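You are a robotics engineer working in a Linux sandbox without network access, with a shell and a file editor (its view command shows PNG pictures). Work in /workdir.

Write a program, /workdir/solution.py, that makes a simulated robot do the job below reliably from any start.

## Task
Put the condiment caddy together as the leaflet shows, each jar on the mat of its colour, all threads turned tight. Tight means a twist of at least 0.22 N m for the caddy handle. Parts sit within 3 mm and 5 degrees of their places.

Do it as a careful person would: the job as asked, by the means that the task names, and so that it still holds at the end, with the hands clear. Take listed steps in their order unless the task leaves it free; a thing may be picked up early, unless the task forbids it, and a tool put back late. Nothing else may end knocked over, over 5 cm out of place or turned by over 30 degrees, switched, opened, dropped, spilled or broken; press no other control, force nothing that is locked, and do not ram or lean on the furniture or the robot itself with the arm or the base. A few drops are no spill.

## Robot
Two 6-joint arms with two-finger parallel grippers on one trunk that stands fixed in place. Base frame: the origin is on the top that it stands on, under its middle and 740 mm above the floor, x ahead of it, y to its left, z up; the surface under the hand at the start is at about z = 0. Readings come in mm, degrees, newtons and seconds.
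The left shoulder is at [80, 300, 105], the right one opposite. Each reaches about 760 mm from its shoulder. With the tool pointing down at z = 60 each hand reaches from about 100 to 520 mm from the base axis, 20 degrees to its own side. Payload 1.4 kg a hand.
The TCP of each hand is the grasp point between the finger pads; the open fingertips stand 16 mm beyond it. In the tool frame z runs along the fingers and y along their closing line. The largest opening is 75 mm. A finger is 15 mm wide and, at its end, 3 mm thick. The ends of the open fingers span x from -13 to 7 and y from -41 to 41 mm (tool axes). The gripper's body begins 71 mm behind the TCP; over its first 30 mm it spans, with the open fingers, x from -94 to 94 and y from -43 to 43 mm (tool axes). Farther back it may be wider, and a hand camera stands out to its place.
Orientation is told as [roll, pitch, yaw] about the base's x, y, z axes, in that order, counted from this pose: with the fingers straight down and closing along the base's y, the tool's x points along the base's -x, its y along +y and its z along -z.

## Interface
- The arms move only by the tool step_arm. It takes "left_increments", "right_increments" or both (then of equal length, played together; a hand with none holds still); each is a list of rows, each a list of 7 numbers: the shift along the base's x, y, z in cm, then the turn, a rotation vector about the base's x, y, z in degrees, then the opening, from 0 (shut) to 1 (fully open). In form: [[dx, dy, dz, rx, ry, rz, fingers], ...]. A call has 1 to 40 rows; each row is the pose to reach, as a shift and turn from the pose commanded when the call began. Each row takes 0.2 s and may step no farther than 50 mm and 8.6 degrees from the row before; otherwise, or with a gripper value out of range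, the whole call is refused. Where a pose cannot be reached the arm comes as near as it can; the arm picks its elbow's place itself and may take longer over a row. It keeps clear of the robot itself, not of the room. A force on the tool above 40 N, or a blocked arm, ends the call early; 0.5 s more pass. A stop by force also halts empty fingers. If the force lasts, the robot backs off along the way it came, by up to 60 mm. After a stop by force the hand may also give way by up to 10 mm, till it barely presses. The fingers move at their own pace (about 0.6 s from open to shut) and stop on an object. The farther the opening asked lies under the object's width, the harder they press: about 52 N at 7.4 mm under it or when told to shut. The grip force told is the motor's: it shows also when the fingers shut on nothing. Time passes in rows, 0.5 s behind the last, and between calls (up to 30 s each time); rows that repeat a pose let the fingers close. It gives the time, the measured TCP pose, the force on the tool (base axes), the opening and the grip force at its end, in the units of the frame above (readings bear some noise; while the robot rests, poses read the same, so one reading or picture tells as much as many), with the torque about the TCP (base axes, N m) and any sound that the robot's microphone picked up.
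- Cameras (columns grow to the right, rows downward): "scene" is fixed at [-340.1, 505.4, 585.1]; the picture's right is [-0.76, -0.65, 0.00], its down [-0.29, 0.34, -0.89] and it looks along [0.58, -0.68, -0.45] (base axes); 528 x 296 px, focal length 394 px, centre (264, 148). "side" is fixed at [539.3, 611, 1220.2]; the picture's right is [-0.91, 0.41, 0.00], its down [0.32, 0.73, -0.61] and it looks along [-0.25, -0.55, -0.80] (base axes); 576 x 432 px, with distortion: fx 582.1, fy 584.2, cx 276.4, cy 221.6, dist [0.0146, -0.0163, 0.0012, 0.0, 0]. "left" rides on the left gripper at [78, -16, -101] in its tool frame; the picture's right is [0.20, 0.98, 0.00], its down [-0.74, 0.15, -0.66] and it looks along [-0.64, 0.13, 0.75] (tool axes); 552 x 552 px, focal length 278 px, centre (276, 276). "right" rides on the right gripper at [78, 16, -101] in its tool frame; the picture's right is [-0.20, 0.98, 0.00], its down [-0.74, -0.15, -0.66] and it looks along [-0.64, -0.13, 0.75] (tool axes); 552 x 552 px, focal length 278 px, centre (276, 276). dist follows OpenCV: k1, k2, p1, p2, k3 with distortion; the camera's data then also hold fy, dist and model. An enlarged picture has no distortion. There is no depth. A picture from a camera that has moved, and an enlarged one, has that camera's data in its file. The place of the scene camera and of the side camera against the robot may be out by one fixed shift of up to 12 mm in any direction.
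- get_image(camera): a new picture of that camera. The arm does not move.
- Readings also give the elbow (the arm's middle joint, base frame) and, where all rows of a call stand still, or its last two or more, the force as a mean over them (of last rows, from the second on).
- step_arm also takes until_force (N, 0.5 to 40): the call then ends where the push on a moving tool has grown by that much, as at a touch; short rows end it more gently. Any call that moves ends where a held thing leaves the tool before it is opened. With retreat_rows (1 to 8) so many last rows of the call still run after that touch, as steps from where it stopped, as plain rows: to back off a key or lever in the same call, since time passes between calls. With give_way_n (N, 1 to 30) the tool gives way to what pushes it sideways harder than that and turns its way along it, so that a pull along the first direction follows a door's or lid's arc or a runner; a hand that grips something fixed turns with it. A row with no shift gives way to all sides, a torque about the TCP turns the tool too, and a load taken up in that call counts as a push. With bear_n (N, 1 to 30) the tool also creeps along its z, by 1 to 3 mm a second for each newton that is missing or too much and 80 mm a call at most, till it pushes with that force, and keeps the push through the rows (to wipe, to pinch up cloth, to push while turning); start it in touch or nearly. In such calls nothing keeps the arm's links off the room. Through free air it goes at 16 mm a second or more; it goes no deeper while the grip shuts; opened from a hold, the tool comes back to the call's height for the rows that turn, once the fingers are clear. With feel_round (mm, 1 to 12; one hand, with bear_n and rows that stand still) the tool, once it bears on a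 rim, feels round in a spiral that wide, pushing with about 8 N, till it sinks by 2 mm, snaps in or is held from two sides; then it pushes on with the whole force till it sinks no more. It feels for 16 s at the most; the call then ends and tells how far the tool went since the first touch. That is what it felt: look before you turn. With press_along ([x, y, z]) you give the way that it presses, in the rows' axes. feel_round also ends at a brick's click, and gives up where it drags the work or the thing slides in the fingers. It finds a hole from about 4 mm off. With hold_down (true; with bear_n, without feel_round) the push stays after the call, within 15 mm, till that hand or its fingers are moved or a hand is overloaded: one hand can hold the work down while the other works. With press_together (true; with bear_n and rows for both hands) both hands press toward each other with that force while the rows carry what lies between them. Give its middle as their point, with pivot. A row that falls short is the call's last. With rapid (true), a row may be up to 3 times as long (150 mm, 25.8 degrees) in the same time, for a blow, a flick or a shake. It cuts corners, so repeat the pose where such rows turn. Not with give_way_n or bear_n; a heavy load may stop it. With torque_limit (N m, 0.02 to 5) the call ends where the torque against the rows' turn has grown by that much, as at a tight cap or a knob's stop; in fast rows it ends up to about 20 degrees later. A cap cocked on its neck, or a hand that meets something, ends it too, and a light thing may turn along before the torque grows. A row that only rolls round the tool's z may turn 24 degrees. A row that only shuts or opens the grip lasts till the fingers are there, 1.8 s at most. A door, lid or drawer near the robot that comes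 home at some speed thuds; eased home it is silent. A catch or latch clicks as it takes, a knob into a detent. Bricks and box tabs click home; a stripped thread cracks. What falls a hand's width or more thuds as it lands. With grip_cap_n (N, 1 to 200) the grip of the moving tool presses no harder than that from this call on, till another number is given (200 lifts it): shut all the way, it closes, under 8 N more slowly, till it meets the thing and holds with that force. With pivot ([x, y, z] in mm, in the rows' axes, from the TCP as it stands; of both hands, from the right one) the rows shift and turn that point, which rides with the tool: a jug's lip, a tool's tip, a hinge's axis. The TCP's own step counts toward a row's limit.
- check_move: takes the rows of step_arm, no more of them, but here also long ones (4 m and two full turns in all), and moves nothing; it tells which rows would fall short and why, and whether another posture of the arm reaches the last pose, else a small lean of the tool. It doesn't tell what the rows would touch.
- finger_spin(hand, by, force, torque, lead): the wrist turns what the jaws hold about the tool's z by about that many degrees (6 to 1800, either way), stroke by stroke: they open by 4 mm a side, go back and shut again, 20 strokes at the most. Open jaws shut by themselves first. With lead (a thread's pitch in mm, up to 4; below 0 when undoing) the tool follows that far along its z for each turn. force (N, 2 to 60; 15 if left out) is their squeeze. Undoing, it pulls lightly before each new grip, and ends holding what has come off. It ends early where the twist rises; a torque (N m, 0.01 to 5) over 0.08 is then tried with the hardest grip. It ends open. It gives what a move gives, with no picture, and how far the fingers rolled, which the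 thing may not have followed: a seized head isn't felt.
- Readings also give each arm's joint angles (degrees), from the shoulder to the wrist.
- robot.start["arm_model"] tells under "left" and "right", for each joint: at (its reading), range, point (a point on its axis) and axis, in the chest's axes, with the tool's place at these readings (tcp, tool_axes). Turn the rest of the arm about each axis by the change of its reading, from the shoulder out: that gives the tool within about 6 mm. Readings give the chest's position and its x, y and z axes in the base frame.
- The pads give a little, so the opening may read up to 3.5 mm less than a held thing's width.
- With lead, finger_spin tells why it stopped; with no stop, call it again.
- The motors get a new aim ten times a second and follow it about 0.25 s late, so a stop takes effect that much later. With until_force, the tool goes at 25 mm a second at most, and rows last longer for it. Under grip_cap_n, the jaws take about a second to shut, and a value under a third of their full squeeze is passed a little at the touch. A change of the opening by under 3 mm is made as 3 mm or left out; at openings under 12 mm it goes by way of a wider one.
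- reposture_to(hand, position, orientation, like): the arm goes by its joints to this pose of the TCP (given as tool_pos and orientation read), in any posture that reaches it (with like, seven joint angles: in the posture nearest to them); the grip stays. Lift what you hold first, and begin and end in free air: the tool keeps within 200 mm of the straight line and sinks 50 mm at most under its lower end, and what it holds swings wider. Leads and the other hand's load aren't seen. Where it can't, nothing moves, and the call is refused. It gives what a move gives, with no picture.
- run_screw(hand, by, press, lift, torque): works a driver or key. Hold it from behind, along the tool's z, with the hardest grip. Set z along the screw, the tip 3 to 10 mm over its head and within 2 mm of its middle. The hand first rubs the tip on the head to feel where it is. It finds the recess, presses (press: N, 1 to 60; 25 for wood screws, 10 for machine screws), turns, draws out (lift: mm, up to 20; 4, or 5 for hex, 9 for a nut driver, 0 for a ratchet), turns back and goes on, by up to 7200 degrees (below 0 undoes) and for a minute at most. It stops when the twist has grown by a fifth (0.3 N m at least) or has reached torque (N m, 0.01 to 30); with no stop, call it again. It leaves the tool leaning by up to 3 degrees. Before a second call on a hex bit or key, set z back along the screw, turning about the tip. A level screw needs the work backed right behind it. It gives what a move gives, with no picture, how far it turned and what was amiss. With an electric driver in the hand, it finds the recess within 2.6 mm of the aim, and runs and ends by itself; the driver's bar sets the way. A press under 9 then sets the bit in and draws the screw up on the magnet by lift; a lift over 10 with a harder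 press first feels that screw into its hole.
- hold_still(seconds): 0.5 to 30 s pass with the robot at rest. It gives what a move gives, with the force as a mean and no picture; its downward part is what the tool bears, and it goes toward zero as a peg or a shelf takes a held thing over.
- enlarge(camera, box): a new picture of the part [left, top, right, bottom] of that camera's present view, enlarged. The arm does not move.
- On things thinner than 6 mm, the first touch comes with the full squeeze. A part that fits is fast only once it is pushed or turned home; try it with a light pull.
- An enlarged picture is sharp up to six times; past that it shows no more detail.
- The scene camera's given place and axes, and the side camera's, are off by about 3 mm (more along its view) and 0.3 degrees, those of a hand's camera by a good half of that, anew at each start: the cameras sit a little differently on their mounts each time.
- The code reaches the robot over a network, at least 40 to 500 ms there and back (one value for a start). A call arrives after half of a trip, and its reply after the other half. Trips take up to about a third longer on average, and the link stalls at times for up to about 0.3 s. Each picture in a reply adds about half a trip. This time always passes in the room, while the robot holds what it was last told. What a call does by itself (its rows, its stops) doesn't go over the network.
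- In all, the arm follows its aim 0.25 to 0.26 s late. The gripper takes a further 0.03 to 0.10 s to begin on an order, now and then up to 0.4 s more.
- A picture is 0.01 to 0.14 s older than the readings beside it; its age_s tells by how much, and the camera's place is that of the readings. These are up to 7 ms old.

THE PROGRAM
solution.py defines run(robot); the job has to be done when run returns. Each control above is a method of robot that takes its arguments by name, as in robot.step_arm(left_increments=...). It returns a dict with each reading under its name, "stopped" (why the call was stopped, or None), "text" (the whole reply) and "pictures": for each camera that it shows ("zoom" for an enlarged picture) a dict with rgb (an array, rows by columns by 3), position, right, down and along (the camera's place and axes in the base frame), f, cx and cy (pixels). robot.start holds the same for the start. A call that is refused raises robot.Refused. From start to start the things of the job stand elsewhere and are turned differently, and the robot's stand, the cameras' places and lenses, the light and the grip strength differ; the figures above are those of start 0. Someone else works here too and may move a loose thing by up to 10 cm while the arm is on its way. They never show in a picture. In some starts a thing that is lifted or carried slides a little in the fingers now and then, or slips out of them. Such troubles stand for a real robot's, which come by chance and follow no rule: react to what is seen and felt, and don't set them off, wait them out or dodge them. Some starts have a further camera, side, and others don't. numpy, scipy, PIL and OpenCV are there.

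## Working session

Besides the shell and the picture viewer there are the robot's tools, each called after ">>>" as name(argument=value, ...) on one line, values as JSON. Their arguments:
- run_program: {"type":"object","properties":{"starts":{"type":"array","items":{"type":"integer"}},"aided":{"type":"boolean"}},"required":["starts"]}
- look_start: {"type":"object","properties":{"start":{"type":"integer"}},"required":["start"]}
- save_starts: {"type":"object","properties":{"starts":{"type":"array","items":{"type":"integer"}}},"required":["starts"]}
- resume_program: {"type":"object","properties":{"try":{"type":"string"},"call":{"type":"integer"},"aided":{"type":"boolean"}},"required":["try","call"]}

Start 0 reads:
t: 0.0
left_tool_pos: [392.6, 296.7, 117.6]
left_orientation: [-0.2, 1.6, 0.0]
left_contact_force: [-0.4, -0.2, -0.6]
left_wrist_torque: [0.02, -0.03, 0.04]
left_grip_width: 75.0
left_grasp_force: 0.1
left_joint angles: [0.4, 25.0, 0.0, 76.0, 80.6, 89.8, 0.4]
left_elbow: [192.0, 299.0, 344.1]
right_tool_pos: [190.4, -627.2, 121.1]
right_orientation: [-0.6, -0.4, -0.1]
right_contact_force: [-0.2, -0.4, 0.5]
right_wrist_torque: [0.0, 0.03, -0.02]
right_grip_width: 75.0
right_grasp_force: 0.0
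right_joint angles: [-62.0, 21.3, 0.0, 80.1, 77.9, 89.9, -61.9]
right_elbow: [114.2, -401.9, 351.1]
chest position: [0.0, 0.0, 105.2]
chest axes: [[1.0, 0.0, 0.0], [0.0, 1.0, 0.0], [0.0, 0.0, 1.0]]
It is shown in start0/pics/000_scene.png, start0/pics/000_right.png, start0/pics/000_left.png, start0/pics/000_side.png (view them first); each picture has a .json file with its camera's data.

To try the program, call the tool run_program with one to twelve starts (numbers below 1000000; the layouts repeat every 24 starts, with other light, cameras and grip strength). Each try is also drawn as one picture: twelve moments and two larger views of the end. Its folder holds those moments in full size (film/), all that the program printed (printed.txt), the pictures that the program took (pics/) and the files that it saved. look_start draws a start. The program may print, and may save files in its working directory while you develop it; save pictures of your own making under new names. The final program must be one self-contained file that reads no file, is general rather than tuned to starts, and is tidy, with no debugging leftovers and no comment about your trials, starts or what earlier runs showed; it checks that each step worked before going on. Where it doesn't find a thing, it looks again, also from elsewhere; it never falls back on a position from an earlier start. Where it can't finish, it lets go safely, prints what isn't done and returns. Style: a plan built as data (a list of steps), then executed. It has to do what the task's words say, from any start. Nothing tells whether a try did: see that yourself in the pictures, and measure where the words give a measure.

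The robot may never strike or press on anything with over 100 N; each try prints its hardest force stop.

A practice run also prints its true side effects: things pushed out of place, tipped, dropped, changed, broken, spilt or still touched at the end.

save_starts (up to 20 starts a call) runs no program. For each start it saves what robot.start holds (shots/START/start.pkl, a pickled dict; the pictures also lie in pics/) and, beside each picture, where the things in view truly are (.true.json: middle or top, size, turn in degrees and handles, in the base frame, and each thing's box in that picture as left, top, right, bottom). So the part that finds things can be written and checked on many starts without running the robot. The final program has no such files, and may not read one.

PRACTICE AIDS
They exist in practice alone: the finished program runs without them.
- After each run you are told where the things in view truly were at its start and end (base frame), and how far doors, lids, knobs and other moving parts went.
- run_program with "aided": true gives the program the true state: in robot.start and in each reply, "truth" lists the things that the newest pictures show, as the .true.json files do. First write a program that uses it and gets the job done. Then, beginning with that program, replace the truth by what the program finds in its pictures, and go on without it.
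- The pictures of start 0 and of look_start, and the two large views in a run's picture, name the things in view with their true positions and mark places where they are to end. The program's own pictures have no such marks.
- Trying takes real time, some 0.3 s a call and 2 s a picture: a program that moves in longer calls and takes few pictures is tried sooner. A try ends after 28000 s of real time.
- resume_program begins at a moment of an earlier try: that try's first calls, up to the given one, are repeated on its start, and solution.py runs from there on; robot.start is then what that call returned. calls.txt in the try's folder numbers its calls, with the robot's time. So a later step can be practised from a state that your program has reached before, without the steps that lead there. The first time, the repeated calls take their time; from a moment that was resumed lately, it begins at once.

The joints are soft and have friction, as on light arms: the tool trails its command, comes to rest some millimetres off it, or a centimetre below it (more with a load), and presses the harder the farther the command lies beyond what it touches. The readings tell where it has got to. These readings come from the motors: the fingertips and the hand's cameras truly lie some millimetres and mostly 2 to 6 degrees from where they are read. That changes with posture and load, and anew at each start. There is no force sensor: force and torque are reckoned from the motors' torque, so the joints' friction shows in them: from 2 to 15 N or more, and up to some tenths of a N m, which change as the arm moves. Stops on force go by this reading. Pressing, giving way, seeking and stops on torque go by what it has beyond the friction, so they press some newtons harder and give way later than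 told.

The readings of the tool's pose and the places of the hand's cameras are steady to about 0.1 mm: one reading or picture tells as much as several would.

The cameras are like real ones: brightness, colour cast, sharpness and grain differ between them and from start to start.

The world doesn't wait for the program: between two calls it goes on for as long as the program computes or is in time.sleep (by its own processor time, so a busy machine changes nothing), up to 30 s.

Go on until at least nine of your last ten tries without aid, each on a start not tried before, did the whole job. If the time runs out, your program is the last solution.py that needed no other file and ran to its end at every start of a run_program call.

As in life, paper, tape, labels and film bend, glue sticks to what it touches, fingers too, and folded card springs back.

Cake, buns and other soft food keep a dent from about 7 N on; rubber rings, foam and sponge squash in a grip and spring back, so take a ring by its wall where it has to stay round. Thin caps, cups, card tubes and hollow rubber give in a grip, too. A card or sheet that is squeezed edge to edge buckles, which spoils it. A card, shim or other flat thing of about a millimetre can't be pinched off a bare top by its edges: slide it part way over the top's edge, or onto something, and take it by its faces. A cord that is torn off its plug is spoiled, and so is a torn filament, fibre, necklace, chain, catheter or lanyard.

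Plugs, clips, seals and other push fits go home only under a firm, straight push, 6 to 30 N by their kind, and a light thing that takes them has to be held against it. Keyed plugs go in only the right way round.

```bash
cd /workdir; ls -laR . | head -50; cat start0/pics/*.json; nproc; free -g; python3 -c "import cv2, scipy, numpy; print(cv2.__version__, scipy.__version__, numpy.__version__)"
```

```text
.:
total 16
drwxr-xr-x  4 agent agent 4096 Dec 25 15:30 .
drwxr-xr-x 22 root  root  4096 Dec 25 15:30 ..
drwxr-xr-x  2 agent agent 4096 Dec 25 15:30 pics
drwxr-xr-x  3 agent agent 4096 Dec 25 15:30 start0

./pics:
total 8
drwxr-xr-x 2 agent agent 4096 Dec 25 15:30 .
drwxr-xr-x 4 agent agent 4096 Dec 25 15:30 ..

./start0:
total 12
drwxr-xr-x 3 agent agent 4096 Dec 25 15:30 .
drwxr-xr-x 4 agent agent 4096 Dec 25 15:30 ..
drwxr-xr-x 2 agent agent 4096 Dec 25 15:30 pics

./start0/pics:
total 1396
drwxr-xr-x 2 agent agent   4096 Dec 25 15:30 .
drwxr-xr-x 3 agent agent   4096 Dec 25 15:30 ..
-rw-r--r-- 1 agent agent    193 Jan  1  1970 000_left.json
-rw-r--r-- 1 agent agent 386192 Jan  1  1970 000_left.png
-rw-r--r-- 1 agent agent    198 Jan  1  1970 000_right.json
-rw-r--r-- 1 agent agent 357388 Jan  1  1970 000_right.png
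-rw-r--r-- 1 agent agent    196 Jan  1  1970 000_scene.json
-rw-r--r-- 1 agent agent 252461 Jan  1  1970 000_scene.png
-rw-r--r-- 1 agent agent    271 Jan  1  1970 000_side.json
-rw-r--r-- 1 agent agent 401279 Jan  1  1970 000_side.png
{"position": [318.6, 281.0, 221.4], "right": [-0.2028, 0.9793, 0.0041], "down": [0.7566, 0.1539, 0.6356], "along": [0.6218, 0.132, -0.772], "f": 277.9, "cx": 276.0, "cy": 276.0, "age_s": 0.016}{"position": [111.4, -610.0, 221.6], "right": [0.2043, 0.9789, -0.0072], "down": [0.7336, -0.1482, 0.6633], "along": [0.6482, -0.1407, -0.7484], "f": 277.9, "cx": 276.0, "cy": 276.0, "age_s": 0.039}{"position": [-340.1, 505.4, 585.1], "right": [-0.7599, -0.6501, 0.0], "down": [-0.2932, 0.3427, -0.8925], "along": [0.5802, -0.6782, -0.451], "f": 394.0, "cx": 264.0, "cy": 148.0, "age_s": 0.057}{"position": [539.3, 611.0, 1220.2], "right": [-0.9139, 0.4059, 0.0], "down": [0.3227, 0.7267, -0.6065], "along": [-0.2462, -0.5543, -0.7951], "f": 582.1, "cx": 276.4, "cy": 221.6, "fy": 584.2, "dist": [0.0146, -0.0163, 0.0012, 0.0, 0], "model": "radial", "age_s": 0.101}2
               total        used        free      shared  buff/cache   available
Mem:               3           0           3           0           0           3
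Swap:              0           0           0
4.12.0 1.16.1 2.3.5
```

View /workdir/start0/pics/000_scene.png

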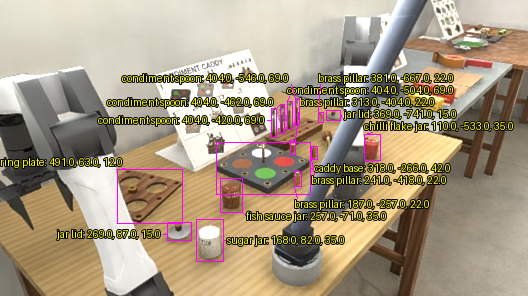

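View /workdir/start0/pics/000_side.png

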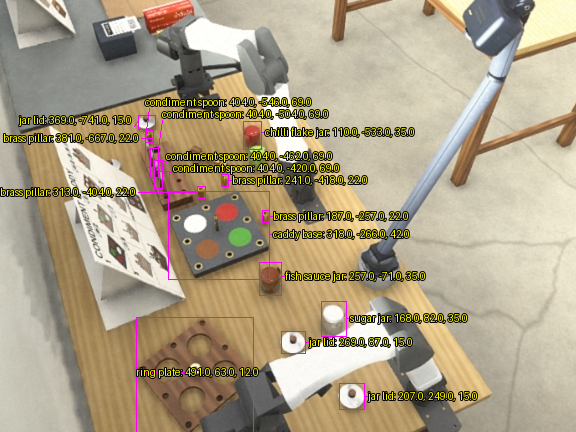

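View /workdir/start0/pics/000_left.png

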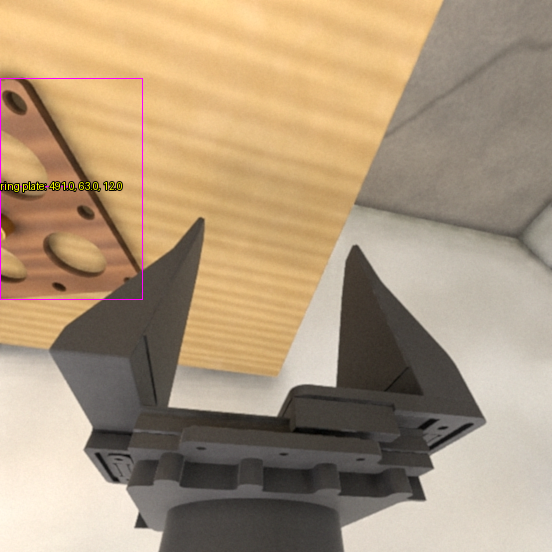

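View /workdir/start0/pics/000_right.png

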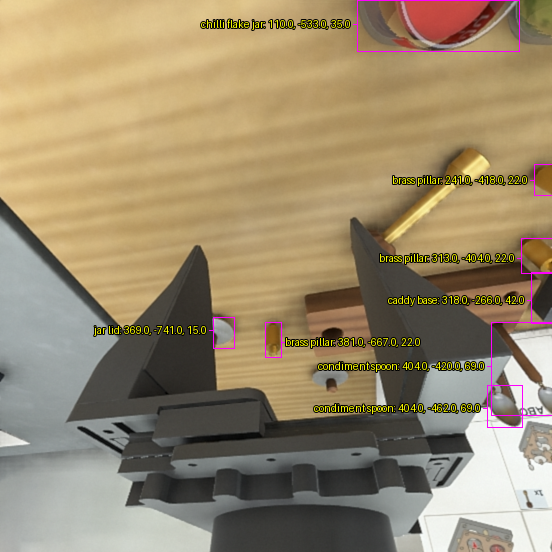

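>>> save_starts(starts=[0,1,2,3,4,5,6,7,8,9,10,11])

```text
shots/0: start.pkl, pics/000_scene.true.json, pics/000_right.true.json, pics/000_left.true.json, pics/000_side.true.json
shots/1: start.pkl, pics/000_scene.true.json, pics/000_right.true.json, pics/000_left.true.json, pics/000_side.true.json
shots/2: start.pkl, pics/000_scene.true.json, pics/000_right.true.json, pics/000_left.true.json, pics/000_side.true.json
shots/3: start.pkl, pics/000_scene.true.json, pics/000_right.true.json, pics/000_left.true.json, pics/000_side.true.json
shots/4: start.pkl, pics/000_scene.true.json, pics/000_right.true.json, pics/000_left.true.json, pics/000_side.true.json
shots/5: start.pkl, pics/000_scene.true.json, pics/000_right.true.json, pics/000_left.true.json, pics/000_side.true.json
shots/6: start.pkl, pics/000_scene.true.json, pics/000_right.true.json, pics/000_left.true.json, pics/000_side.true.json
shots/7: start.pkl, pics/000_scene.true.json, pics/000_right.true.json, pics/000_left.true.json, pics/000_side.true.json
shots/8: start.pkl, pics/000_scene.true.json, pics/000_right.true.json, pics/000_left.true.json, pics/000_side.true.json
shots/9: start.pkl, pics/000_scene.true.json, pics/000_right.true.json, pics/000_left.true.json, pics/000_side.true.json
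shots/10: start.pkl, pics/000_scene.true.json, pics/000_right.true.json, pics/000_left.true.json, pics/000_side.true.json
shots/11: start.pkl, pics/000_scene.true.json, pics/000_right.true.json, pics/000_left.true.json, pics/000_side.true.json
```

>>> look_start(start=1)

```text
t: 0.0
left_tool_pos: [397.2, 297.0, 126.5]
left_orientation: [-0.2, 0.7, 0.0]
left_contact_force: [-0.1, 0.1, -0.2]
left_wrist_torque: [0.01, -0.01, 0.03]
left_grip_width: 75.0
left_grasp_force: 0.2
left_joint angles: [0.4, 25.4, 0.0, 73.3, 82.1, 89.8, 0.4]
left_elbow: [193.2, 299.0, 344.0]
right_tool_pos: [176.8, -534.5, 125.1]
right_orientation: [-0.6, -0.1, -0.1]
right_contact_force: [-0.4, 0.7, -0.7]
right_wrist_torque: [-0.05, 0.02, -0.02]
right_grip_width: 75.0
right_grasp_force: 0.0
right_joint angles: [-55.4, 2.2, 0.0, 102.4, 74.9, 90.3, -55.4]
right_elbow: [76.9, -324.9, 368.9]
chest position: [-0.0, 0.1, 105.0]
chest axes: [[1.0, 0.0, 0.0], [0.0, 1.0, 0.0], [0.0, 0.0, 1.0]]
pictures: runs/002_start1/pics/000_scene.png, runs/002_start1/pics/000_right.png, runs/002_start1/pics/000_left.png, runs/002_start1/pics/000_side.png
```

```bash
cd /workdir; ls -R shots/0 runs; for c in scene side left right; do echo $c; python3 -c "
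import json
d=json.load(open('shots/0/pics/000_$c.true.json'))
print(type(d))
for x in (d if isinstance(d,list) else d.items()): print(x)
"; done; python3 -c "
import pickle
d=pickle.load(open('shots/0/start.pkl','rb'))
for k,v in d.items():
    if k=='pictures':
        for c,p in v.items(): print(c,{a:(b if a!='rgb' else b.shape) for a,b in p.items()})
    else: print(k,repr(v))
"
```

```text
runs:
002_start1

runs/002_start1:
pics

runs/002_start1/pics:
000_left.json
000_left.png
000_right.json
000_right.png
000_scene.json
000_scene.png
000_side.json
000_side.png

shots/0:
pics
start.pkl

shots/0/pics:
000_left.json
000_left.png
000_left.true.json
000_right.json
000_right.png
000_right.true.json
000_scene.json
000_scene.png
000_scene.true.json
000_side.json
000_side.png
000_side.true.json
scene
<class 'dict'>
('time_s', 0.0)
('things', [{'name': 'caddy base', 'centre': [318.0, -266.0, 42.0], 'size': [200.0, 200.0, 83.0], 'yaw': 1.0, 'tilt': 0, 'foot_top_z': [0.0, 83.0], 'box': [216, 142, 310, 194]}, {'name': 'ring plate', 'centre': [491.0, 63.0, 12.0], 'size': [188.0, 188.0, 23.0], 'yaw': -71.0, 'tilt': 0, 'foot_top_z': [0.0, 23.0], 'box': [117, 169, 182, 223]}, {'name': 'brass pillar', 'centre': [187.0, -257.0, 22.0], 'size': [18.0, 18.0, 44.0], 'yaw': -134.0, 'tilt': 0, 'foot_top_z': [0.0, 44.0], 'box': [294, 171, 301, 186]}, {'name': 'condiment spoon', 'centre': [404.0, -420.0, 69.0], 'size': [22.0, 10.0, 121.0], 'yaw': -90.0, 'tilt': 0, 'foot_top_z': [8.0, 129.0], 'box': [271, 108, 276, 137]}, {'name': 'chilli flake jar', 'centre': [110.0, -533.0, 35.0], 'size': [52.0, 52.0, 70.0], 'yaw': 102.0, 'tilt': 0, 'foot_top_z': [0.0, 70.0], 'box': [364, 134, 380, 160]}, {'name': 'jar lid', 'centre': [369.0, -741.0, 15.0], 'size': [53.0, 53.0, 30.0], 'yaw': 48.0, 'tilt':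 0, 'foot_top_z': [0.0, 30.0], 'box': [326, 110, 340, 120]}, {'name': 'brass pillar', 'centre': [241.0, -418.0, 22.0], 'size': [18.0, 18.0, 44.0], 'yaw': 95.0, 'tilt': 0, 'foot_top_z': [0.0, 44.0], 'box': [311, 146, 317, 159]}, {'name': 'condiment spoon', 'centre': [404.0, -462.0, 69.0], 'size': [22.0, 10.0, 121.0], 'yaw': -90.0, 'tilt': 0, 'foot_top_z': [8.0, 129.0], 'box': [280, 104, 284, 133]}, {'name': 'sugar jar', 'centre': [168.0, 82.0, 35.0], 'size': [52.0, 52.0, 70.0], 'yaw': -160.0, 'tilt': 0, 'foot_top_z': [0.0, 70.0], 'box': [196, 219, 223, 261]}, {'name': 'jar lid', 'centre': [207.0, 249.0, 15.0], 'size': [53.0, 53.0, 30.0], 'yaw': 147.0, 'tilt': 0, 'foot_top_z': [0.0, 30.0]}, {'name': 'brass pillar', 'centre': [313.0, -404.0, 22.0], 'size': [18.0, 18.0, 44.0], 'yaw': -60.0, 'tilt': 0, 'foot_top_z': [0.0, 44.0], 'box': [290, 140, 295, 154]}, {'name': 'condiment spoon', 'centre': [404.0, -504.0, 69.0], 'size': [22.0, 10.0, 121.0], 'yaw': -90.0, 'tilt': 0, 'foot_top_z': [8.0, 129.0], 'box': [287, 101, 292, 129]}, {'name': 'fish sauce jar', 'centre': [257.0, -71.0, 35.0], 'size': [52.0, 52.0, 70.0], 'yaw': -120.0, 'tilt': 0, 'foot_top_z': [0.0, 70.0], 'box': [220, 178, 242, 212]}, {'name': 'jar lid', 'centre': [269.0, 87.0, 15.0], 'size': [53.0, 53.0, 30.0], 'yaw': -106.0, 'tilt': 0, 'foot_top_z': [0.0, 30.0], 'box': [167, 222, 191, 240]}, {'name': 'brass pillar', 'centre': [381.0, -667.0, 22.0], 'size': [18.0, 18.0, 44.0], 'yaw': 85.0, 'tilt': 0, 'foot_top_z': [0.0, 44.0], 'box': [318, 112, 323, 122]}, {'name': 'condiment spoon', 'centre': [404.0, -546.0, 69.0], 'size': [22.0, 10.0, 121.0], 'yaw': -90.0, 'tilt': 0, 'foot_top_z': [8.0, 129.0], 'box': [295, 98, 299, 125]}])
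side
<class 'dict'>
('time_s', 0.0)
('things', [{'name': 'caddy base', 'centre': [318.0, -266.0, 42.0], 'size': [200.0, 200.0, 83.0], 'yaw': 1.0, 'tilt': 0, 'foot_top_z': [0.0, 83.0], 'box': [168, 191, 269, 279]}, {'name': 'ring plate', 'centre': [491.0, 63.0, 12.0], 'size': [188.0, 188.0, 23.0], 'yaw': -71.0, 'tilt': 0, 'foot_top_z': [0.0, 23.0], 'box': [136, 317, 253, 433]}, {'name': 'brass pillar', 'centre': [187.0, -257.0, 22.0], 'size': [18.0, 18.0, 44.0], 'yaw': -134.0, 'tilt': 0, 'foot_top_z': [0.0, 44.0], 'box': [262, 210, 269, 222]}, {'name': 'condiment spoon', 'centre': [404.0, -420.0, 69.0], 'size': [22.0, 10.0, 121.0], 'yaw': -90.0, 'tilt': 0, 'foot_top_z': [8.0, 129.0], 'box': [159, 171, 169, 199]}, {'name': 'chilli flake jar', 'centre': [110.0, -533.0, 35.0], 'size': [52.0, 52.0, 70.0], 'yaw': 102.0, 'tilt': 0, 'foot_top_z': [0.0, 70.0], 'box': [243, 121, 261, 149]}, {'name': 'jar lid', 'centre': [369.0, -741.0, 15.0], 'size': [53.0, 53.0, 30.0], 'yaw': 48.0, 'tilt': 0, 'foot_top_z': [0.0, 30.0], 'box': [138, 115, 155, 129]}, {'name': 'brass pillar', 'centre': [241.0, -418.0, 22.0], 'size': [18.0, 18.0, 44.0], 'yaw': 95.0, 'tilt': 0, 'foot_top_z': [0.0, 44.0], 'box': [221, 174, 228, 186]}, {'name': 'condiment spoon', 'centre': [404.0, -462.0, 69.0], 'size': [22.0, 10.0, 121.0], 'yaw': -90.0, 'tilt': 0, 'foot_top_z': [8.0, 129.0], 'box': [154, 160, 162, 188]}, {'name': 'sugar jar', 'centre': [168.0, 82.0, 35.0], 'size': [52.0, 52.0, 70.0], 'yaw': -160.0, 'tilt': 0, 'foot_top_z': [0.0, 70.0], 'box': [321, 301, 346, 336]}, {'name': 'jar lid', 'centre': [207.0, 249.0, 15.0], 'size': [53.0, 53.0, 30.0], 'yaw': 147.0, 'tilt': 0, 'foot_top_z': [0.0, 30.0], 'box': [339, 383, 364, 409]}, {'name': 'brass pillar', 'centre': [313.0, -404.0, 22.0], 'size': [18.0, 18.0,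 44.0], 'yaw': -60.0, 'tilt': 0, 'foot_top_z': [0.0, 44.0], 'box': [197, 186, 205, 198]}, {'name': 'condiment spoon', 'centre': [404.0, -504.0, 69.0], 'size': [22.0, 10.0, 121.0], 'yaw': -90.0, 'tilt': 0, 'foot_top_z': [8.0, 129.0], 'box': [150, 148, 158, 177]}, {'name': 'fish sauce jar', 'centre': [257.0, -71.0, 35.0], 'size': [52.0, 52.0, 70.0], 'yaw': -120.0, 'tilt': 0, 'foot_top_z': [0.0, 70.0], 'box': [259, 262, 281, 295]}, {'name': 'jar lid', 'centre': [269.0, 87.0, 15.0], 'size': [53.0, 53.0, 30.0], 'yaw': -106.0, 'tilt': 0, 'foot_top_z': [0.0, 30.0], 'box': [281, 331, 305, 353]}, {'name': 'brass pillar', 'centre': [381.0, -667.0, 22.0], 'size': [18.0, 18.0, 44.0], 'yaw': 85.0, 'tilt': 0, 'foot_top_z': [0.0, 44.0], 'box': [145, 130, 153, 142]}, {'name': 'condiment spoon', 'centre': [404.0, -546.0, 69.0], 'size': [22.0, 10.0, 121.0], 'yaw': -90.0, 'tilt': 0, 'foot_top_z': [8.0, 129.0], 'box': [145, 138, 153, 167]}])
left
<class 'dict'>
('time_s', 0.0)
('things', [{'name': 'caddy base', 'centre': [318.0, -266.0, 42.0], 'size': [200.0, 200.0, 83.0], 'yaw': 1.0, 'tilt': 0, 'foot_top_z': [0.0, 83.0]}, {'name': 'ring plate', 'centre': [491.0, 63.0, 12.0], 'size': [188.0, 188.0, 23.0], 'yaw': -71.0, 'tilt': 0, 'foot_top_z': [0.0, 23.0], 'box': [0, 78, 142, 299]}, {'name': 'brass pillar', 'centre': [187.0, -257.0, 22.0], 'size': [18.0, 18.0, 44.0], 'yaw': -134.0, 'tilt': 0, 'foot_top_z': [0.0, 44.0]}, {'name': 'condiment spoon', 'centre': [404.0, -420.0, 69.0], 'size': [22.0, 10.0, 121.0], 'yaw': -90.0, 'tilt': 0, 'foot_top_z': [8.0, 129.0]}, {'name': 'chilli flake jar', 'centre': [110.0, -533.0, 35.0], 'size': [52.0, 52.0, 70.0], 'yaw': 102.0, 'tilt': 0, 'foot_top_z': [0.0, 70.0]}, {'name': 'jar lid', 'centre': [369.0, -741.0, 15.0], 'size': [53.0, 53.0, 30.0], 'yaw': 48.0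, 'tilt': 0, 'foot_top_z': [0.0, 30.0]}, {'name': 'brass pillar', 'centre': [241.0, -418.0, 22.0], 'size': [18.0, 18.0, 44.0], 'yaw': 95.0, 'tilt': 0, 'foot_top_z': [0.0, 44.0]}, {'name': 'condiment spoon', 'centre': [404.0, -462.0, 69.0], 'size': [22.0, 10.0, 121.0], 'yaw': -90.0, 'tilt': 0, 'foot_top_z': [8.0, 129.0]}, {'name': 'sugar jar', 'centre': [168.0, 82.0, 35.0], 'size': [52.0, 52.0, 70.0], 'yaw': -160.0, 'tilt': 0, 'foot_top_z': [0.0, 70.0]}, {'name': 'jar lid', 'centre': [207.0, 249.0, 15.0], 'size': [53.0, 53.0, 30.0], 'yaw': 147.0, 'tilt': 0, 'foot_top_z': [0.0, 30.0]}, {'name': 'brass pillar', 'centre': [313.0, -404.0, 22.0], 'size': [18.0, 18.0, 44.0], 'yaw': -60.0, 'tilt': 0, 'foot_top_z': [0.0, 44.0]}, {'name': 'condiment spoon', 'centre': [404.0, -504.0, 69.0], 'size': [22.0, 10.0, 121.0], 'yaw': -90.0, 'tilt': 0, 'foot_top_z': [8.0, 129.0]}, {'name': 'fish sauce jar', 'centre': [257.0, -71.0, 35.0], 'size': [52.0, 52.0, 70.0], 'yaw': -120.0, 'tilt': 0, 'foot_top_z': [0.0, 70.0]}, {'name': 'jar lid', 'centre': [269.0, 87.0, 15.0], 'size': [53.0, 53.0, 30.0], 'yaw': -106.0, 'tilt': 0, 'foot_top_z': [0.0, 30.0]}, {'name': 'brass pillar', 'centre': [381.0, -667.0, 22.0], 'size': [18.0, 18.0, 44.0], 'yaw': 85.0, 'tilt': 0, 'foot_top_z': [0.0, 44.0]}, {'name': 'condiment spoon', 'centre': [404.0, -546.0, 69.0], 'size': [22.0, 10.0, 121.0], 'yaw': -90.0, 'tilt': 0, 'foot_top_z': [8.0, 129.0]}])
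right
<class 'dict'>
('time_s', 0.0)
('things', [{'name': 'caddy base', 'centre': [318.0, -266.0, 42.0], 'size': [200.0, 200.0, 83.0], 'yaw': 1.0, 'tilt': 0, 'foot_top_z': [0.0, 83.0], 'box': [531, 272, 552, 323]}, {'name': 'ring plate', 'centre': [491.0, 63.0, 12.0], 'size': [188.0, 188.0, 23.0], 'yaw': -71.0, 'tilt': 0, 'foot_top_z': [0.0, 23.0]}, {'name': 'brass pillar', 'centre': [187.0, -257.0, 22.0], 'size': [18.0, 18.0, 44.0], 'yaw': -134.0, 'tilt': 0, 'foot_top_z': [0.0, 44.0]}, {'name': 'condiment spoon', 'centre': [404.0, -420.0, 69.0], 'size': [22.0, 10.0, 121.0], 'yaw': -90.0, 'tilt': 0, 'foot_top_z': [8.0, 129.0], 'box': [491, 322, 552, 415]}, {'name': 'chilli flake jar', 'centre': [110.0, -533.0, 35.0], 'size': [52.0, 52.0, 70.0], 'yaw': 102.0, 'tilt': 0, 'foot_top_z': [0.0, 70.0], 'box': [357, 0, 519, 51]}, {'name': 'jar lid', 'centre': [369.0, -741.0, 15.0], 'size': [53.0, 53.0, 30.0], 'yaw': 48.0, 'tilt': 0, 'foot_top_z': [0.0, 30.0], 'box': [213, 317, 234, 348]}, {'name': 'brass pillar', 'centre': [241.0, -418.0, 22.0], 'size': [18.0, 18.0, 44.0], 'yaw': 95.0, 'tilt': 0, 'foot_top_z': [0.0, 44.0], 'box': [534, 164, 552, 195]}, {'name': 'condiment spoon', 'centre': [404.0, -462.0, 69.0], 'size': [22.0, 10.0, 121.0], 'yaw': -90.0, 'tilt': 0, 'foot_top_z': [8.0, 129.0], 'box': [487, 385, 522, 427]}, {'name': 'sugar jar', 'centre': [168.0, 82.0, 35.0], 'size': [52.0, 52.0, 70.0], 'yaw': -160.0, 'tilt': 0, 'foot_top_z': [0.0, 70.0]}, {'name': 'jar lid', 'centre': [207.0, 249.0, 15.0], 'size': [53.0, 53.0, 30.0], 'yaw': 147.0, 'tilt': 0, 'foot_top_z': [0.0, 30.0]}, {'name': 'brass pillar', 'centre': [313.0, -404.0, 22.0], 'size': [18.0, 18.0, 44.0], 'yaw': -60.0, 'tilt': 0, 'foot_top_z': [0.0, 44.0], 'box': [521, 238, 552, 273]}, {'name': 'condiment spoon', 'centre':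 [404.0, -504.0, 69.0], 'size': [22.0, 10.0, 121.0], 'yaw': -90.0, 'tilt': 0, 'foot_top_z': [8.0, 129.0]}, {'name': 'fish sauce jar', 'centre': [257.0, -71.0, 35.0], 'size': [52.0, 52.0, 70.0], 'yaw': -120.0, 'tilt': 0, 'foot_top_z': [0.0, 70.0]}, {'name': 'jar lid', 'centre': [269.0, 87.0, 15.0], 'size': [53.0, 53.0, 30.0], 'yaw': -106.0, 'tilt': 0, 'foot_top_z': [0.0, 30.0]}, {'name': 'brass pillar', 'centre': [381.0, -667.0, 22.0], 'size': [18.0, 18.0, 44.0], 'yaw': 85.0, 'tilt': 0, 'foot_top_z': [0.0, 44.0], 'box': [265, 322, 281, 357]}, {'name': 'condiment spoon', 'centre': [404.0, -546.0, 69.0], 'size': [22.0, 10.0, 121.0], 'yaw': -90.0, 'tilt': 0, 'foot_top_z': [8.0, 129.0]}])
stopped None
text 't: 0.0\nleft_tool_pos: [392.6, 296.7, 117.6]\nleft_orientation: [-0.2, 1.6, 0.0]\nleft_contact_force: [-0.4, -0.2, -0.6]\nleft_wrist_torque: [0.02, -0.03, 0.04]\nleft_grip_width: 75.0\nleft_grasp_force: 0.1\nleft_joint angles: [0.4, 25.0, 0.0, 76.0, 80.6, 89.8, 0.4]\nleft_elbow: [192.0, 299.0, 344.1]\nright_tool_pos: [190.4, -627.2, 121.1]\nright_orientation: [-0.6, -0.4, -0.1]\nright_contact_force: [-0.2, -0.4, 0.5]\nright_wrist_torque: [0.0, 0.03, -0.02]\nright_grip_width: 75.0\nright_grasp_force: 0.0\nright_joint angles: [-62.0, 21.3, 0.0, 80.1, 77.9, 89.9, -61.9]\nright_elbow: [114.2, -401.9, 351.1]\nchest position: [0.0, 0.0, 105.2]\nchest axes: [[1.0, 0.0, 0.0], [0.0, 1.0, 0.0], [0.0, 0.0, 1.0]]'
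t 0.0
left_tool_pos [392.6, 296.7, 117.6]
left_orientation [-0.2, 1.6, 0.0]
left_contact_force [-0.4, -0.2, -0.6]
left_wrist_torque [0.02, -0.03, 0.04]
left_grip_width 75.0
left_grasp_force 0.1
left_joint angles [0.4, 25.0, 0.0, 76.0, 80.6, 89.8, 0.4]
left_elbow [192.0, 299.0, 344.1]
right_tool_pos [190.4, -627.2, 121.1]
right_orientation [-0.6, -0.4, -0.1]
right_contact_force [-0.2, -0.4, 0.5]
right_wrist_torque [0.0, 0.03, -0.02]
right_grip_width 75.0
right_grasp_force 0.0
right_joint angles [-62.0, 21.3, 0.0, 80.1, 77.9, 89.9, -61.9]
right_elbow [114.2, -401.9, 351.1]
chest position [0.0, 0.0, 105.2]
chest axes [[1.0, 0.0, 0.0], [0.0, 1.0, 0.0], [0.0, 0.0, 1.0]]
scene {'position': array([-340.1,  505.4,  585.1]), 'right': array([-0.7599, -0.6501,  0.    ]), 'down': array([-0.2932,  0.3427, -0.8925]), 'along': array([ 0.5802, -0.6782, -0.451 ]), 'f': 394.0, 'cx': 264.0, 'cy': 148.0, 'age_s': 0.057, 'rgb': (296, 528, 3)}
right {'position': array([ 111.4, -610. ,  221.6]), 'right': array([ 0.2043,  0.9789, -0.0072]), 'down': array([ 0.7336, -0.1482,  0.6633]), 'along': array([ 0.6482, -0.1407, -0.7484]), 'f': 277.9, 'cx': 276.0, 'cy': 276.0, 'age_s': 0.039, 'rgb': (552, 552, 3)}
left {'position': array([318.6, 281. , 221.4]), 'right': array([-0.2028,  0.9793,  0.0041]), 'down': array([0.7566, 0.1539, 0.6356]), 'along': array([ 0.6218,  0.132 , -0.772 ]), 'f': 277.9, 'cx': 276.0, 'cy': 276.0, 'age_s': 0.016, 'rgb': (552, 552, 3)}
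side {'position': array([ 539.3,  611. , 1220.2]), 'right': array([-0.9139,  0.4059,  0.    ]), 'down': array([ 0.3227,  0.7267, -0.6065]), 'along': array([-0.2462, -0.5543, -0.7951]), 'f': 582.1, 'cx': 276.4, 'cy': 221.6, 'fy': 584.2, 'dist': array([ 0.0146, -0.0163,  0.0012,  0.    ,  0.    ]), 'model': 'radial', 'age_s': 0.101, 'rgb': (432, 576, 3)}
arm_model {'left': {'at': [0.43, 24.98, 0.0, 75.98, 80.61, 89.82, 0.41], 'range': [[-148.0, 173.0], [-88.0, 118.0], [0.0, 0.0], [2.0, 175.0], [-88.0, 88.0], [2.0, 178.0], [-118.0, 118.0]], 'point': [[60.0, 300.0, -40.9], [80.0, 299.8, 0.0], [80.0, 299.8, 0.0], [191.5, 299.0, 239.3], [443.4, 297.1, 251.6], [480.9, 296.8, 176.6], [440.4, 297.0, 142.4]], 'axis': [[0.0, 0.0, -1.0], [0.0075, 1.0, 0.0], [0.0, 0.0, 0.0], [0.0075, 1.0, 0.0], [0.0075, 1.0, 0.0], [0.9996, -0.0075, -0.0275], [0.0275, 0.0029, 0.9996]], 'slides': [False, False, False, False, False, False, False], 'tcp': [392.8, 296.7, 12.6], 'tool_axes': [[-0.9996, 0.0003, 0.0275], [0.0002, 1.0, -0.0029], [-0.0275, -0.0029, -0.9996]]}, 'right': {'at': [-61.98, 21.26, 0.0, 80.08, 77.92, 89.9, -61.88], 'range': [[-148.0, 173.0], [-88.0, 118.0], [0.0, 0.0], [2.0, 175.0], [-88.0, 88.0], [2.0, 178.0], [-118.0, 118.0]], 'point': [[60.0, -300.0, -40.9], [69.4, -317.6, 0.0], [69.4, -317.6, 0.0], [114.4, -402.2, 246.1], [232.8, -624.6, 256.7], [251.7, -660.4, 183.2], [233.5, -625.9, 147.4]], 'axis': [[0.0, 0.0, 1.0], [0.8828, 0.4697, 0.0], [0.0, 0.0, 0.0], [0.8828, 0.4697, 0.0], [0.8828, 0.4697, 0.0], [-0.4697, 0.8827, -0.0129], [0.0076, -0.0106, -0.9999]], 'slides': [False, False, False, False, False, False, False], 'tcp': [190.5, -627.2, 16.1], 'tool_axes': [[-1.0, 0.0017, -0.0076], [0.0018, 0.9999, -0.0105], [0.0076, -0.0106, -0.9999]]}}
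```

View /workdir/shots/0/pics/000_side.png

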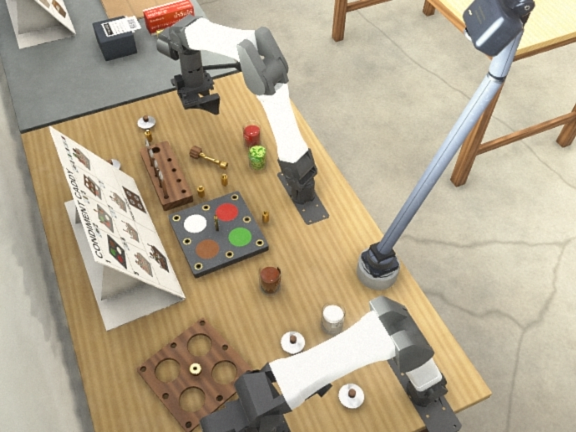

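View /workdir/shots/0/pics/000_scene.png

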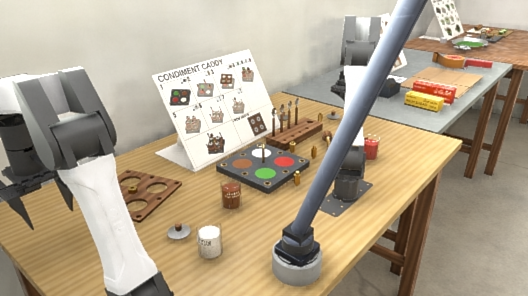

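```bash
cd /workdir; cat > solution.py <<'E'
import cv2, numpy as np
def run(robot):
    def sv(n,r):
        p=r['pictures']['zoom']
        print(n,{a:(b if a!='rgb' else b.shape) for a,b in p.items()}, r['text'])
        cv2.imwrite(n+'.png',p['rgb'][:,:,::-1])
    sv('leaf',robot.enlarge(camera='scene',box=[148,45,278,175]))
    sv('leaf1',robot.enlarge(camera='scene',box=[150,60,220,125]))
    sv('leaf2',robot.enlarge(camera='scene',box=[200,50,270,115]))
    sv('leaf3',robot.enlarge(camera='scene',box=[170,100,240,170]))
    sv('leaf4',robot.enlarge(camera='scene',box=[210,90,280,160]))
    sv('base',robot.enlarge(camera='side',box=[160,180,280,290]))
    sv('rack',robot.enlarge(camera='side',box=[130,105,280,215]))
    sv('ring',robot.enlarge(camera='side',box=[130,310,260,432]))
    sv('jar',robot.enlarge(camera='scene',box=[160,170,260,270]))
    sv('rack2',robot.enlarge(camera='scene',box=[250,90,345,190]))
E
```

```text
(no output)
```

>>> run_program(starts=[0])

```text
start 0: the program ran to its end; ended at 1 s after 10 calls; force stops 0; side effects: none; picture: runs/003_start0/film.png
truly, at the start (base frame, mm): caddy base middle [318.0, -266.0, 42.0], turned 1.0 degrees; ring plate middle [491.0, 63.0, 12.0], turned -71.0 degrees; brass pillar middle [187.0, -257.0, 22.0], turned -134.0 degrees; condiment spoon middle [404.0, -420.0, 69.0], turned -90.0 degrees; chilli flake jar middle [110.0, -533.0, 35.0], turned 102.0 degrees; jar lid middle [369.0, -741.0, 15.0], turned 48.0 degrees; brass pillar middle [241.0, -418.0, 22.0], turned 95.0 degrees; condiment spoon middle [404.0, -462.0, 69.0], turned -90.0 degrees; sugar jar middle [168.0, 82.0, 35.0], turned -160.0 degrees; jar lid middle [207.0, 249.0, 15.0], turned 147.0 degrees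; brass pillar middle [313.0, -404.0, 22.0], turned -60.0 degrees; condiment spoon middle [404.0, -504.0, 69.0], turned -90.0 degrees; fish sauce jar middle [257.0, -71.0, 35.0], turned -120.0 degrees; jar lid middle [269.0, 87.0, 15.0], turned -106.0 degrees; brass pillar middle [381.0, -667.0, 22.0], turned 85.0 degrees; condiment spoon middle [404.0, -546.0, 69.0], turned -90.0 degrees
truly, at the end (base frame, mm): caddy base middle [318.0, -266.0, 42.0], turned 1.0 degrees; ring plate middle [491.0, 63.0, 12.0], turned -71.0 degrees; brass pillar middle [187.0, -257.0, 22.0], turned -134.0 degrees; condiment spoon middle [404.0, -420.0, 69.0], turned -90.0 degrees; chilli flake jar middle [110.0, -533.0, 35.0], turned 102.0 degrees; jar lid middle [369.0, -741.0, 15.0], turned 48.0 degrees; brass pillar middle [241.0, -418.0, 22.0], turned 95.0 degrees; condiment spoon middle [404.0, -462.0, 69.0], turned -90.0 degrees; sugar jar middle [168.0, 82.0, 35.0], turned -160.0 degrees; jar lid middle [207.0, 249.0, 15.0], turned 147.0 degrees; brass pillar middle [313.0, -404.0, 22.0], turned -60.0 degrees; condiment spoon middle [404.0, -504.0, 69.0], turned -90.0 degrees; fish sauce jar middle [257.0, -71.0, 35.0], turned -120.0 degrees; jar lid middle [269.0, 87.0, 15.0], turned -106.0 degrees; brass pillar middle [381.0, -667.0, 22.0], turned 85.0 degrees; condiment spoon middle [404.0, -546.0, 69.0], turned -90.0 degrees
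 has an f, cx and cy of its own
leaf2 {'position': array([-340.1,  505.4,  585.1]), 'right': array([-0.7599, -0.6501,  0.    ]), 'down': array([-0.2932,  0.3427, -0.8925]), 'along': array([ 0.5802, -0.6782, -0.451 ]), 'f': 1794.2, 'cx': 396.1, 'cy': 446.3, 'age_s': 0.045, 'rgb': (296, 528, 3)} 4.55 times; it has an f, cx and cy of its own
leaf3 {'position': array([-340.1,  505.4,  585.1]), 'right': array([-0.7599, -0.6501,  0.    ]), 'down': array([-0.2932,  0.3427, -0.8925]), 'along': array([ 0.5802, -0.6782, -0.451 ]), 'f': 1666.1, 'cx': 513.5, 'cy': 203.0, 'age_s': 0.098, 'rgb': (296, 528, 3)} 4.23 times; it has an f, cx and cy of its own
leaf4 {'position': array([-340.1,  505.4,  585.1]), 'right': array([-0.7599, -0.6501,  0.    ]), 'down': array([-0.2932,  0.3427, -0.8925]), 'along': array([ 0.5802, -0.6782, -0.451 ]), 'f': 1666.1, 'cx': 344.3, 'cy': 245.3, 'age_s': 0.075, 'rgb': (296, 528, 3)} 4.23 times; it has an f, cx and cy of its own
base {'position': array([ 539.3,  611. , 1220.2]), 'right': array([-0.9139,  0.4059,  0.    ]), 'down': array([ 0.3227,  0.7267, -0.6065]), 'along': array([-0.2462, -0.5543, -0.7951]), 'f': 2312.4, 'cx': 512.0, 'cy': 164.5, 'age_s': 0.086, 'rgb': (435, 576, 3)} 3.97 times; it has an f, cx and cy of its own
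rack {'position': array([ 539.3,  611. , 1220.2]), 'right': array([-0.9139,  0.4059,  0.    ]), 'down': array([ 0.3227,  0.7267, -0.6065]), 'along': array([-0.2462, -0.5543, -0.7951]), 'f': 2236.6, 'cx': 562.1, 'cy': 453.4, 'age_s': 0.066, 'rgb': (435, 576, 3)} 3.84 times; it has an f, cx and cy of its own
ring {'position': array([ 539.3,  611. , 1220.2]), 'right': array([-0.9139,  0.4059,  0.    ]), 'down': array([ 0.3227,  0.7267, -0.6065]), 'along': array([-0.2462, -0.5543, -0.7951]), 'f': 2091.2, 'cx': 579.8, 'cy': -315.8, 'age_s': 0.043, 'rgb': (435, 576, 3)} 3.59 times; it has an f, cx and cy of its own
jar {'position': array([-340.1,  505.4,  585.1]), 'right': array([-0.7599, -0.6501,  0.    ]), 'down': array([-0.2932,  0.3427, -0.8925]), 'along': array([ 0.5802, -0.6782, -0.451 ]), 'f': 1166.3, 'cx': 423.8, 'cy': -65.1, 'age_s': 0.062, 'rgb': (296, 528, 3)} 2.96 times; it has an f, cx and cy of its own
rack2 {'position': array([-340.1,  505.4,  585.1]), 'right': array([-0.7599, -0.6501,  0.    ]), 'down': array([-0.2932,  0.3427, -0.8925]), 'along': array([ 0.5802, -0.6782, -0.451 ]), 'f': 1166.3, 'cx': 164.8, 'cy': 171.7, 'age_s': 0.049, 'rgb': (296, 528, 3)} 2.96 times; it has an f, cx and cy of its own
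```

```bash
cd /workdir; ls -R runs/003_start0; cd runs/003_start0; python3 -c "
import cv2,numpy as np
a=[cv2.imread(f'leaf{i}.png') for i in (1,2,3,4)]
m=np.vstack([np.hstack(a[:2]),np.hstack(a[2:])])
cv2.imwrite('/workdir/pics/m1.png',cv2.resize(m,None,fx=1.5,fy=1.5,interpolation=cv2.INTER_CUBIC))
a=[cv2.imread(f'{i}.png') for i in ('base','rack','ring')]
b=[cv2.resize(cv2.imread(f'{i}.png'),(576,323)) for i in ('jar','rack2','leaf')]
cv2.imwrite('/workdir/pics/m2.png',np.vstack([np.hstack(a),np.hstack(b)]))
"
```

```text
runs/003_start0:
base.png
calls.txt
film
film.png
jar.png
leaf.png
leaf1.png
leaf2.png
leaf3.png
leaf4.png
pics
printed.txt
rack.png
rack2.png
ring.png
solution.py

runs/003_start0/film:
00_0s.png
01_0s.png
02_0s.png
03_0s.png
04_0s.png
05_0s.png
06_1s.png
07_1s.png
08_1s.png
09_1s.png
10_1s.png
11_1s.png

runs/003_start0/pics:
000_left.json
000_left.png
000_right.json
000_right.png
000_scene.json
000_scene.png
000_side.json
000_side.png
001_zoom.json
001_zoom.png
002_zoom.json
002_zoom.png
003_zoom.json
003_zoom.png
004_zoom.json
004_zoom.png
005_zoom.json
005_zoom.png
006_zoom.json
006_zoom.png
007_zoom.json
007_zoom.png
008_zoom.json
008_zoom.png
009_zoom.json
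009_zoom.png
010_zoom.json
010_zoom.png
```

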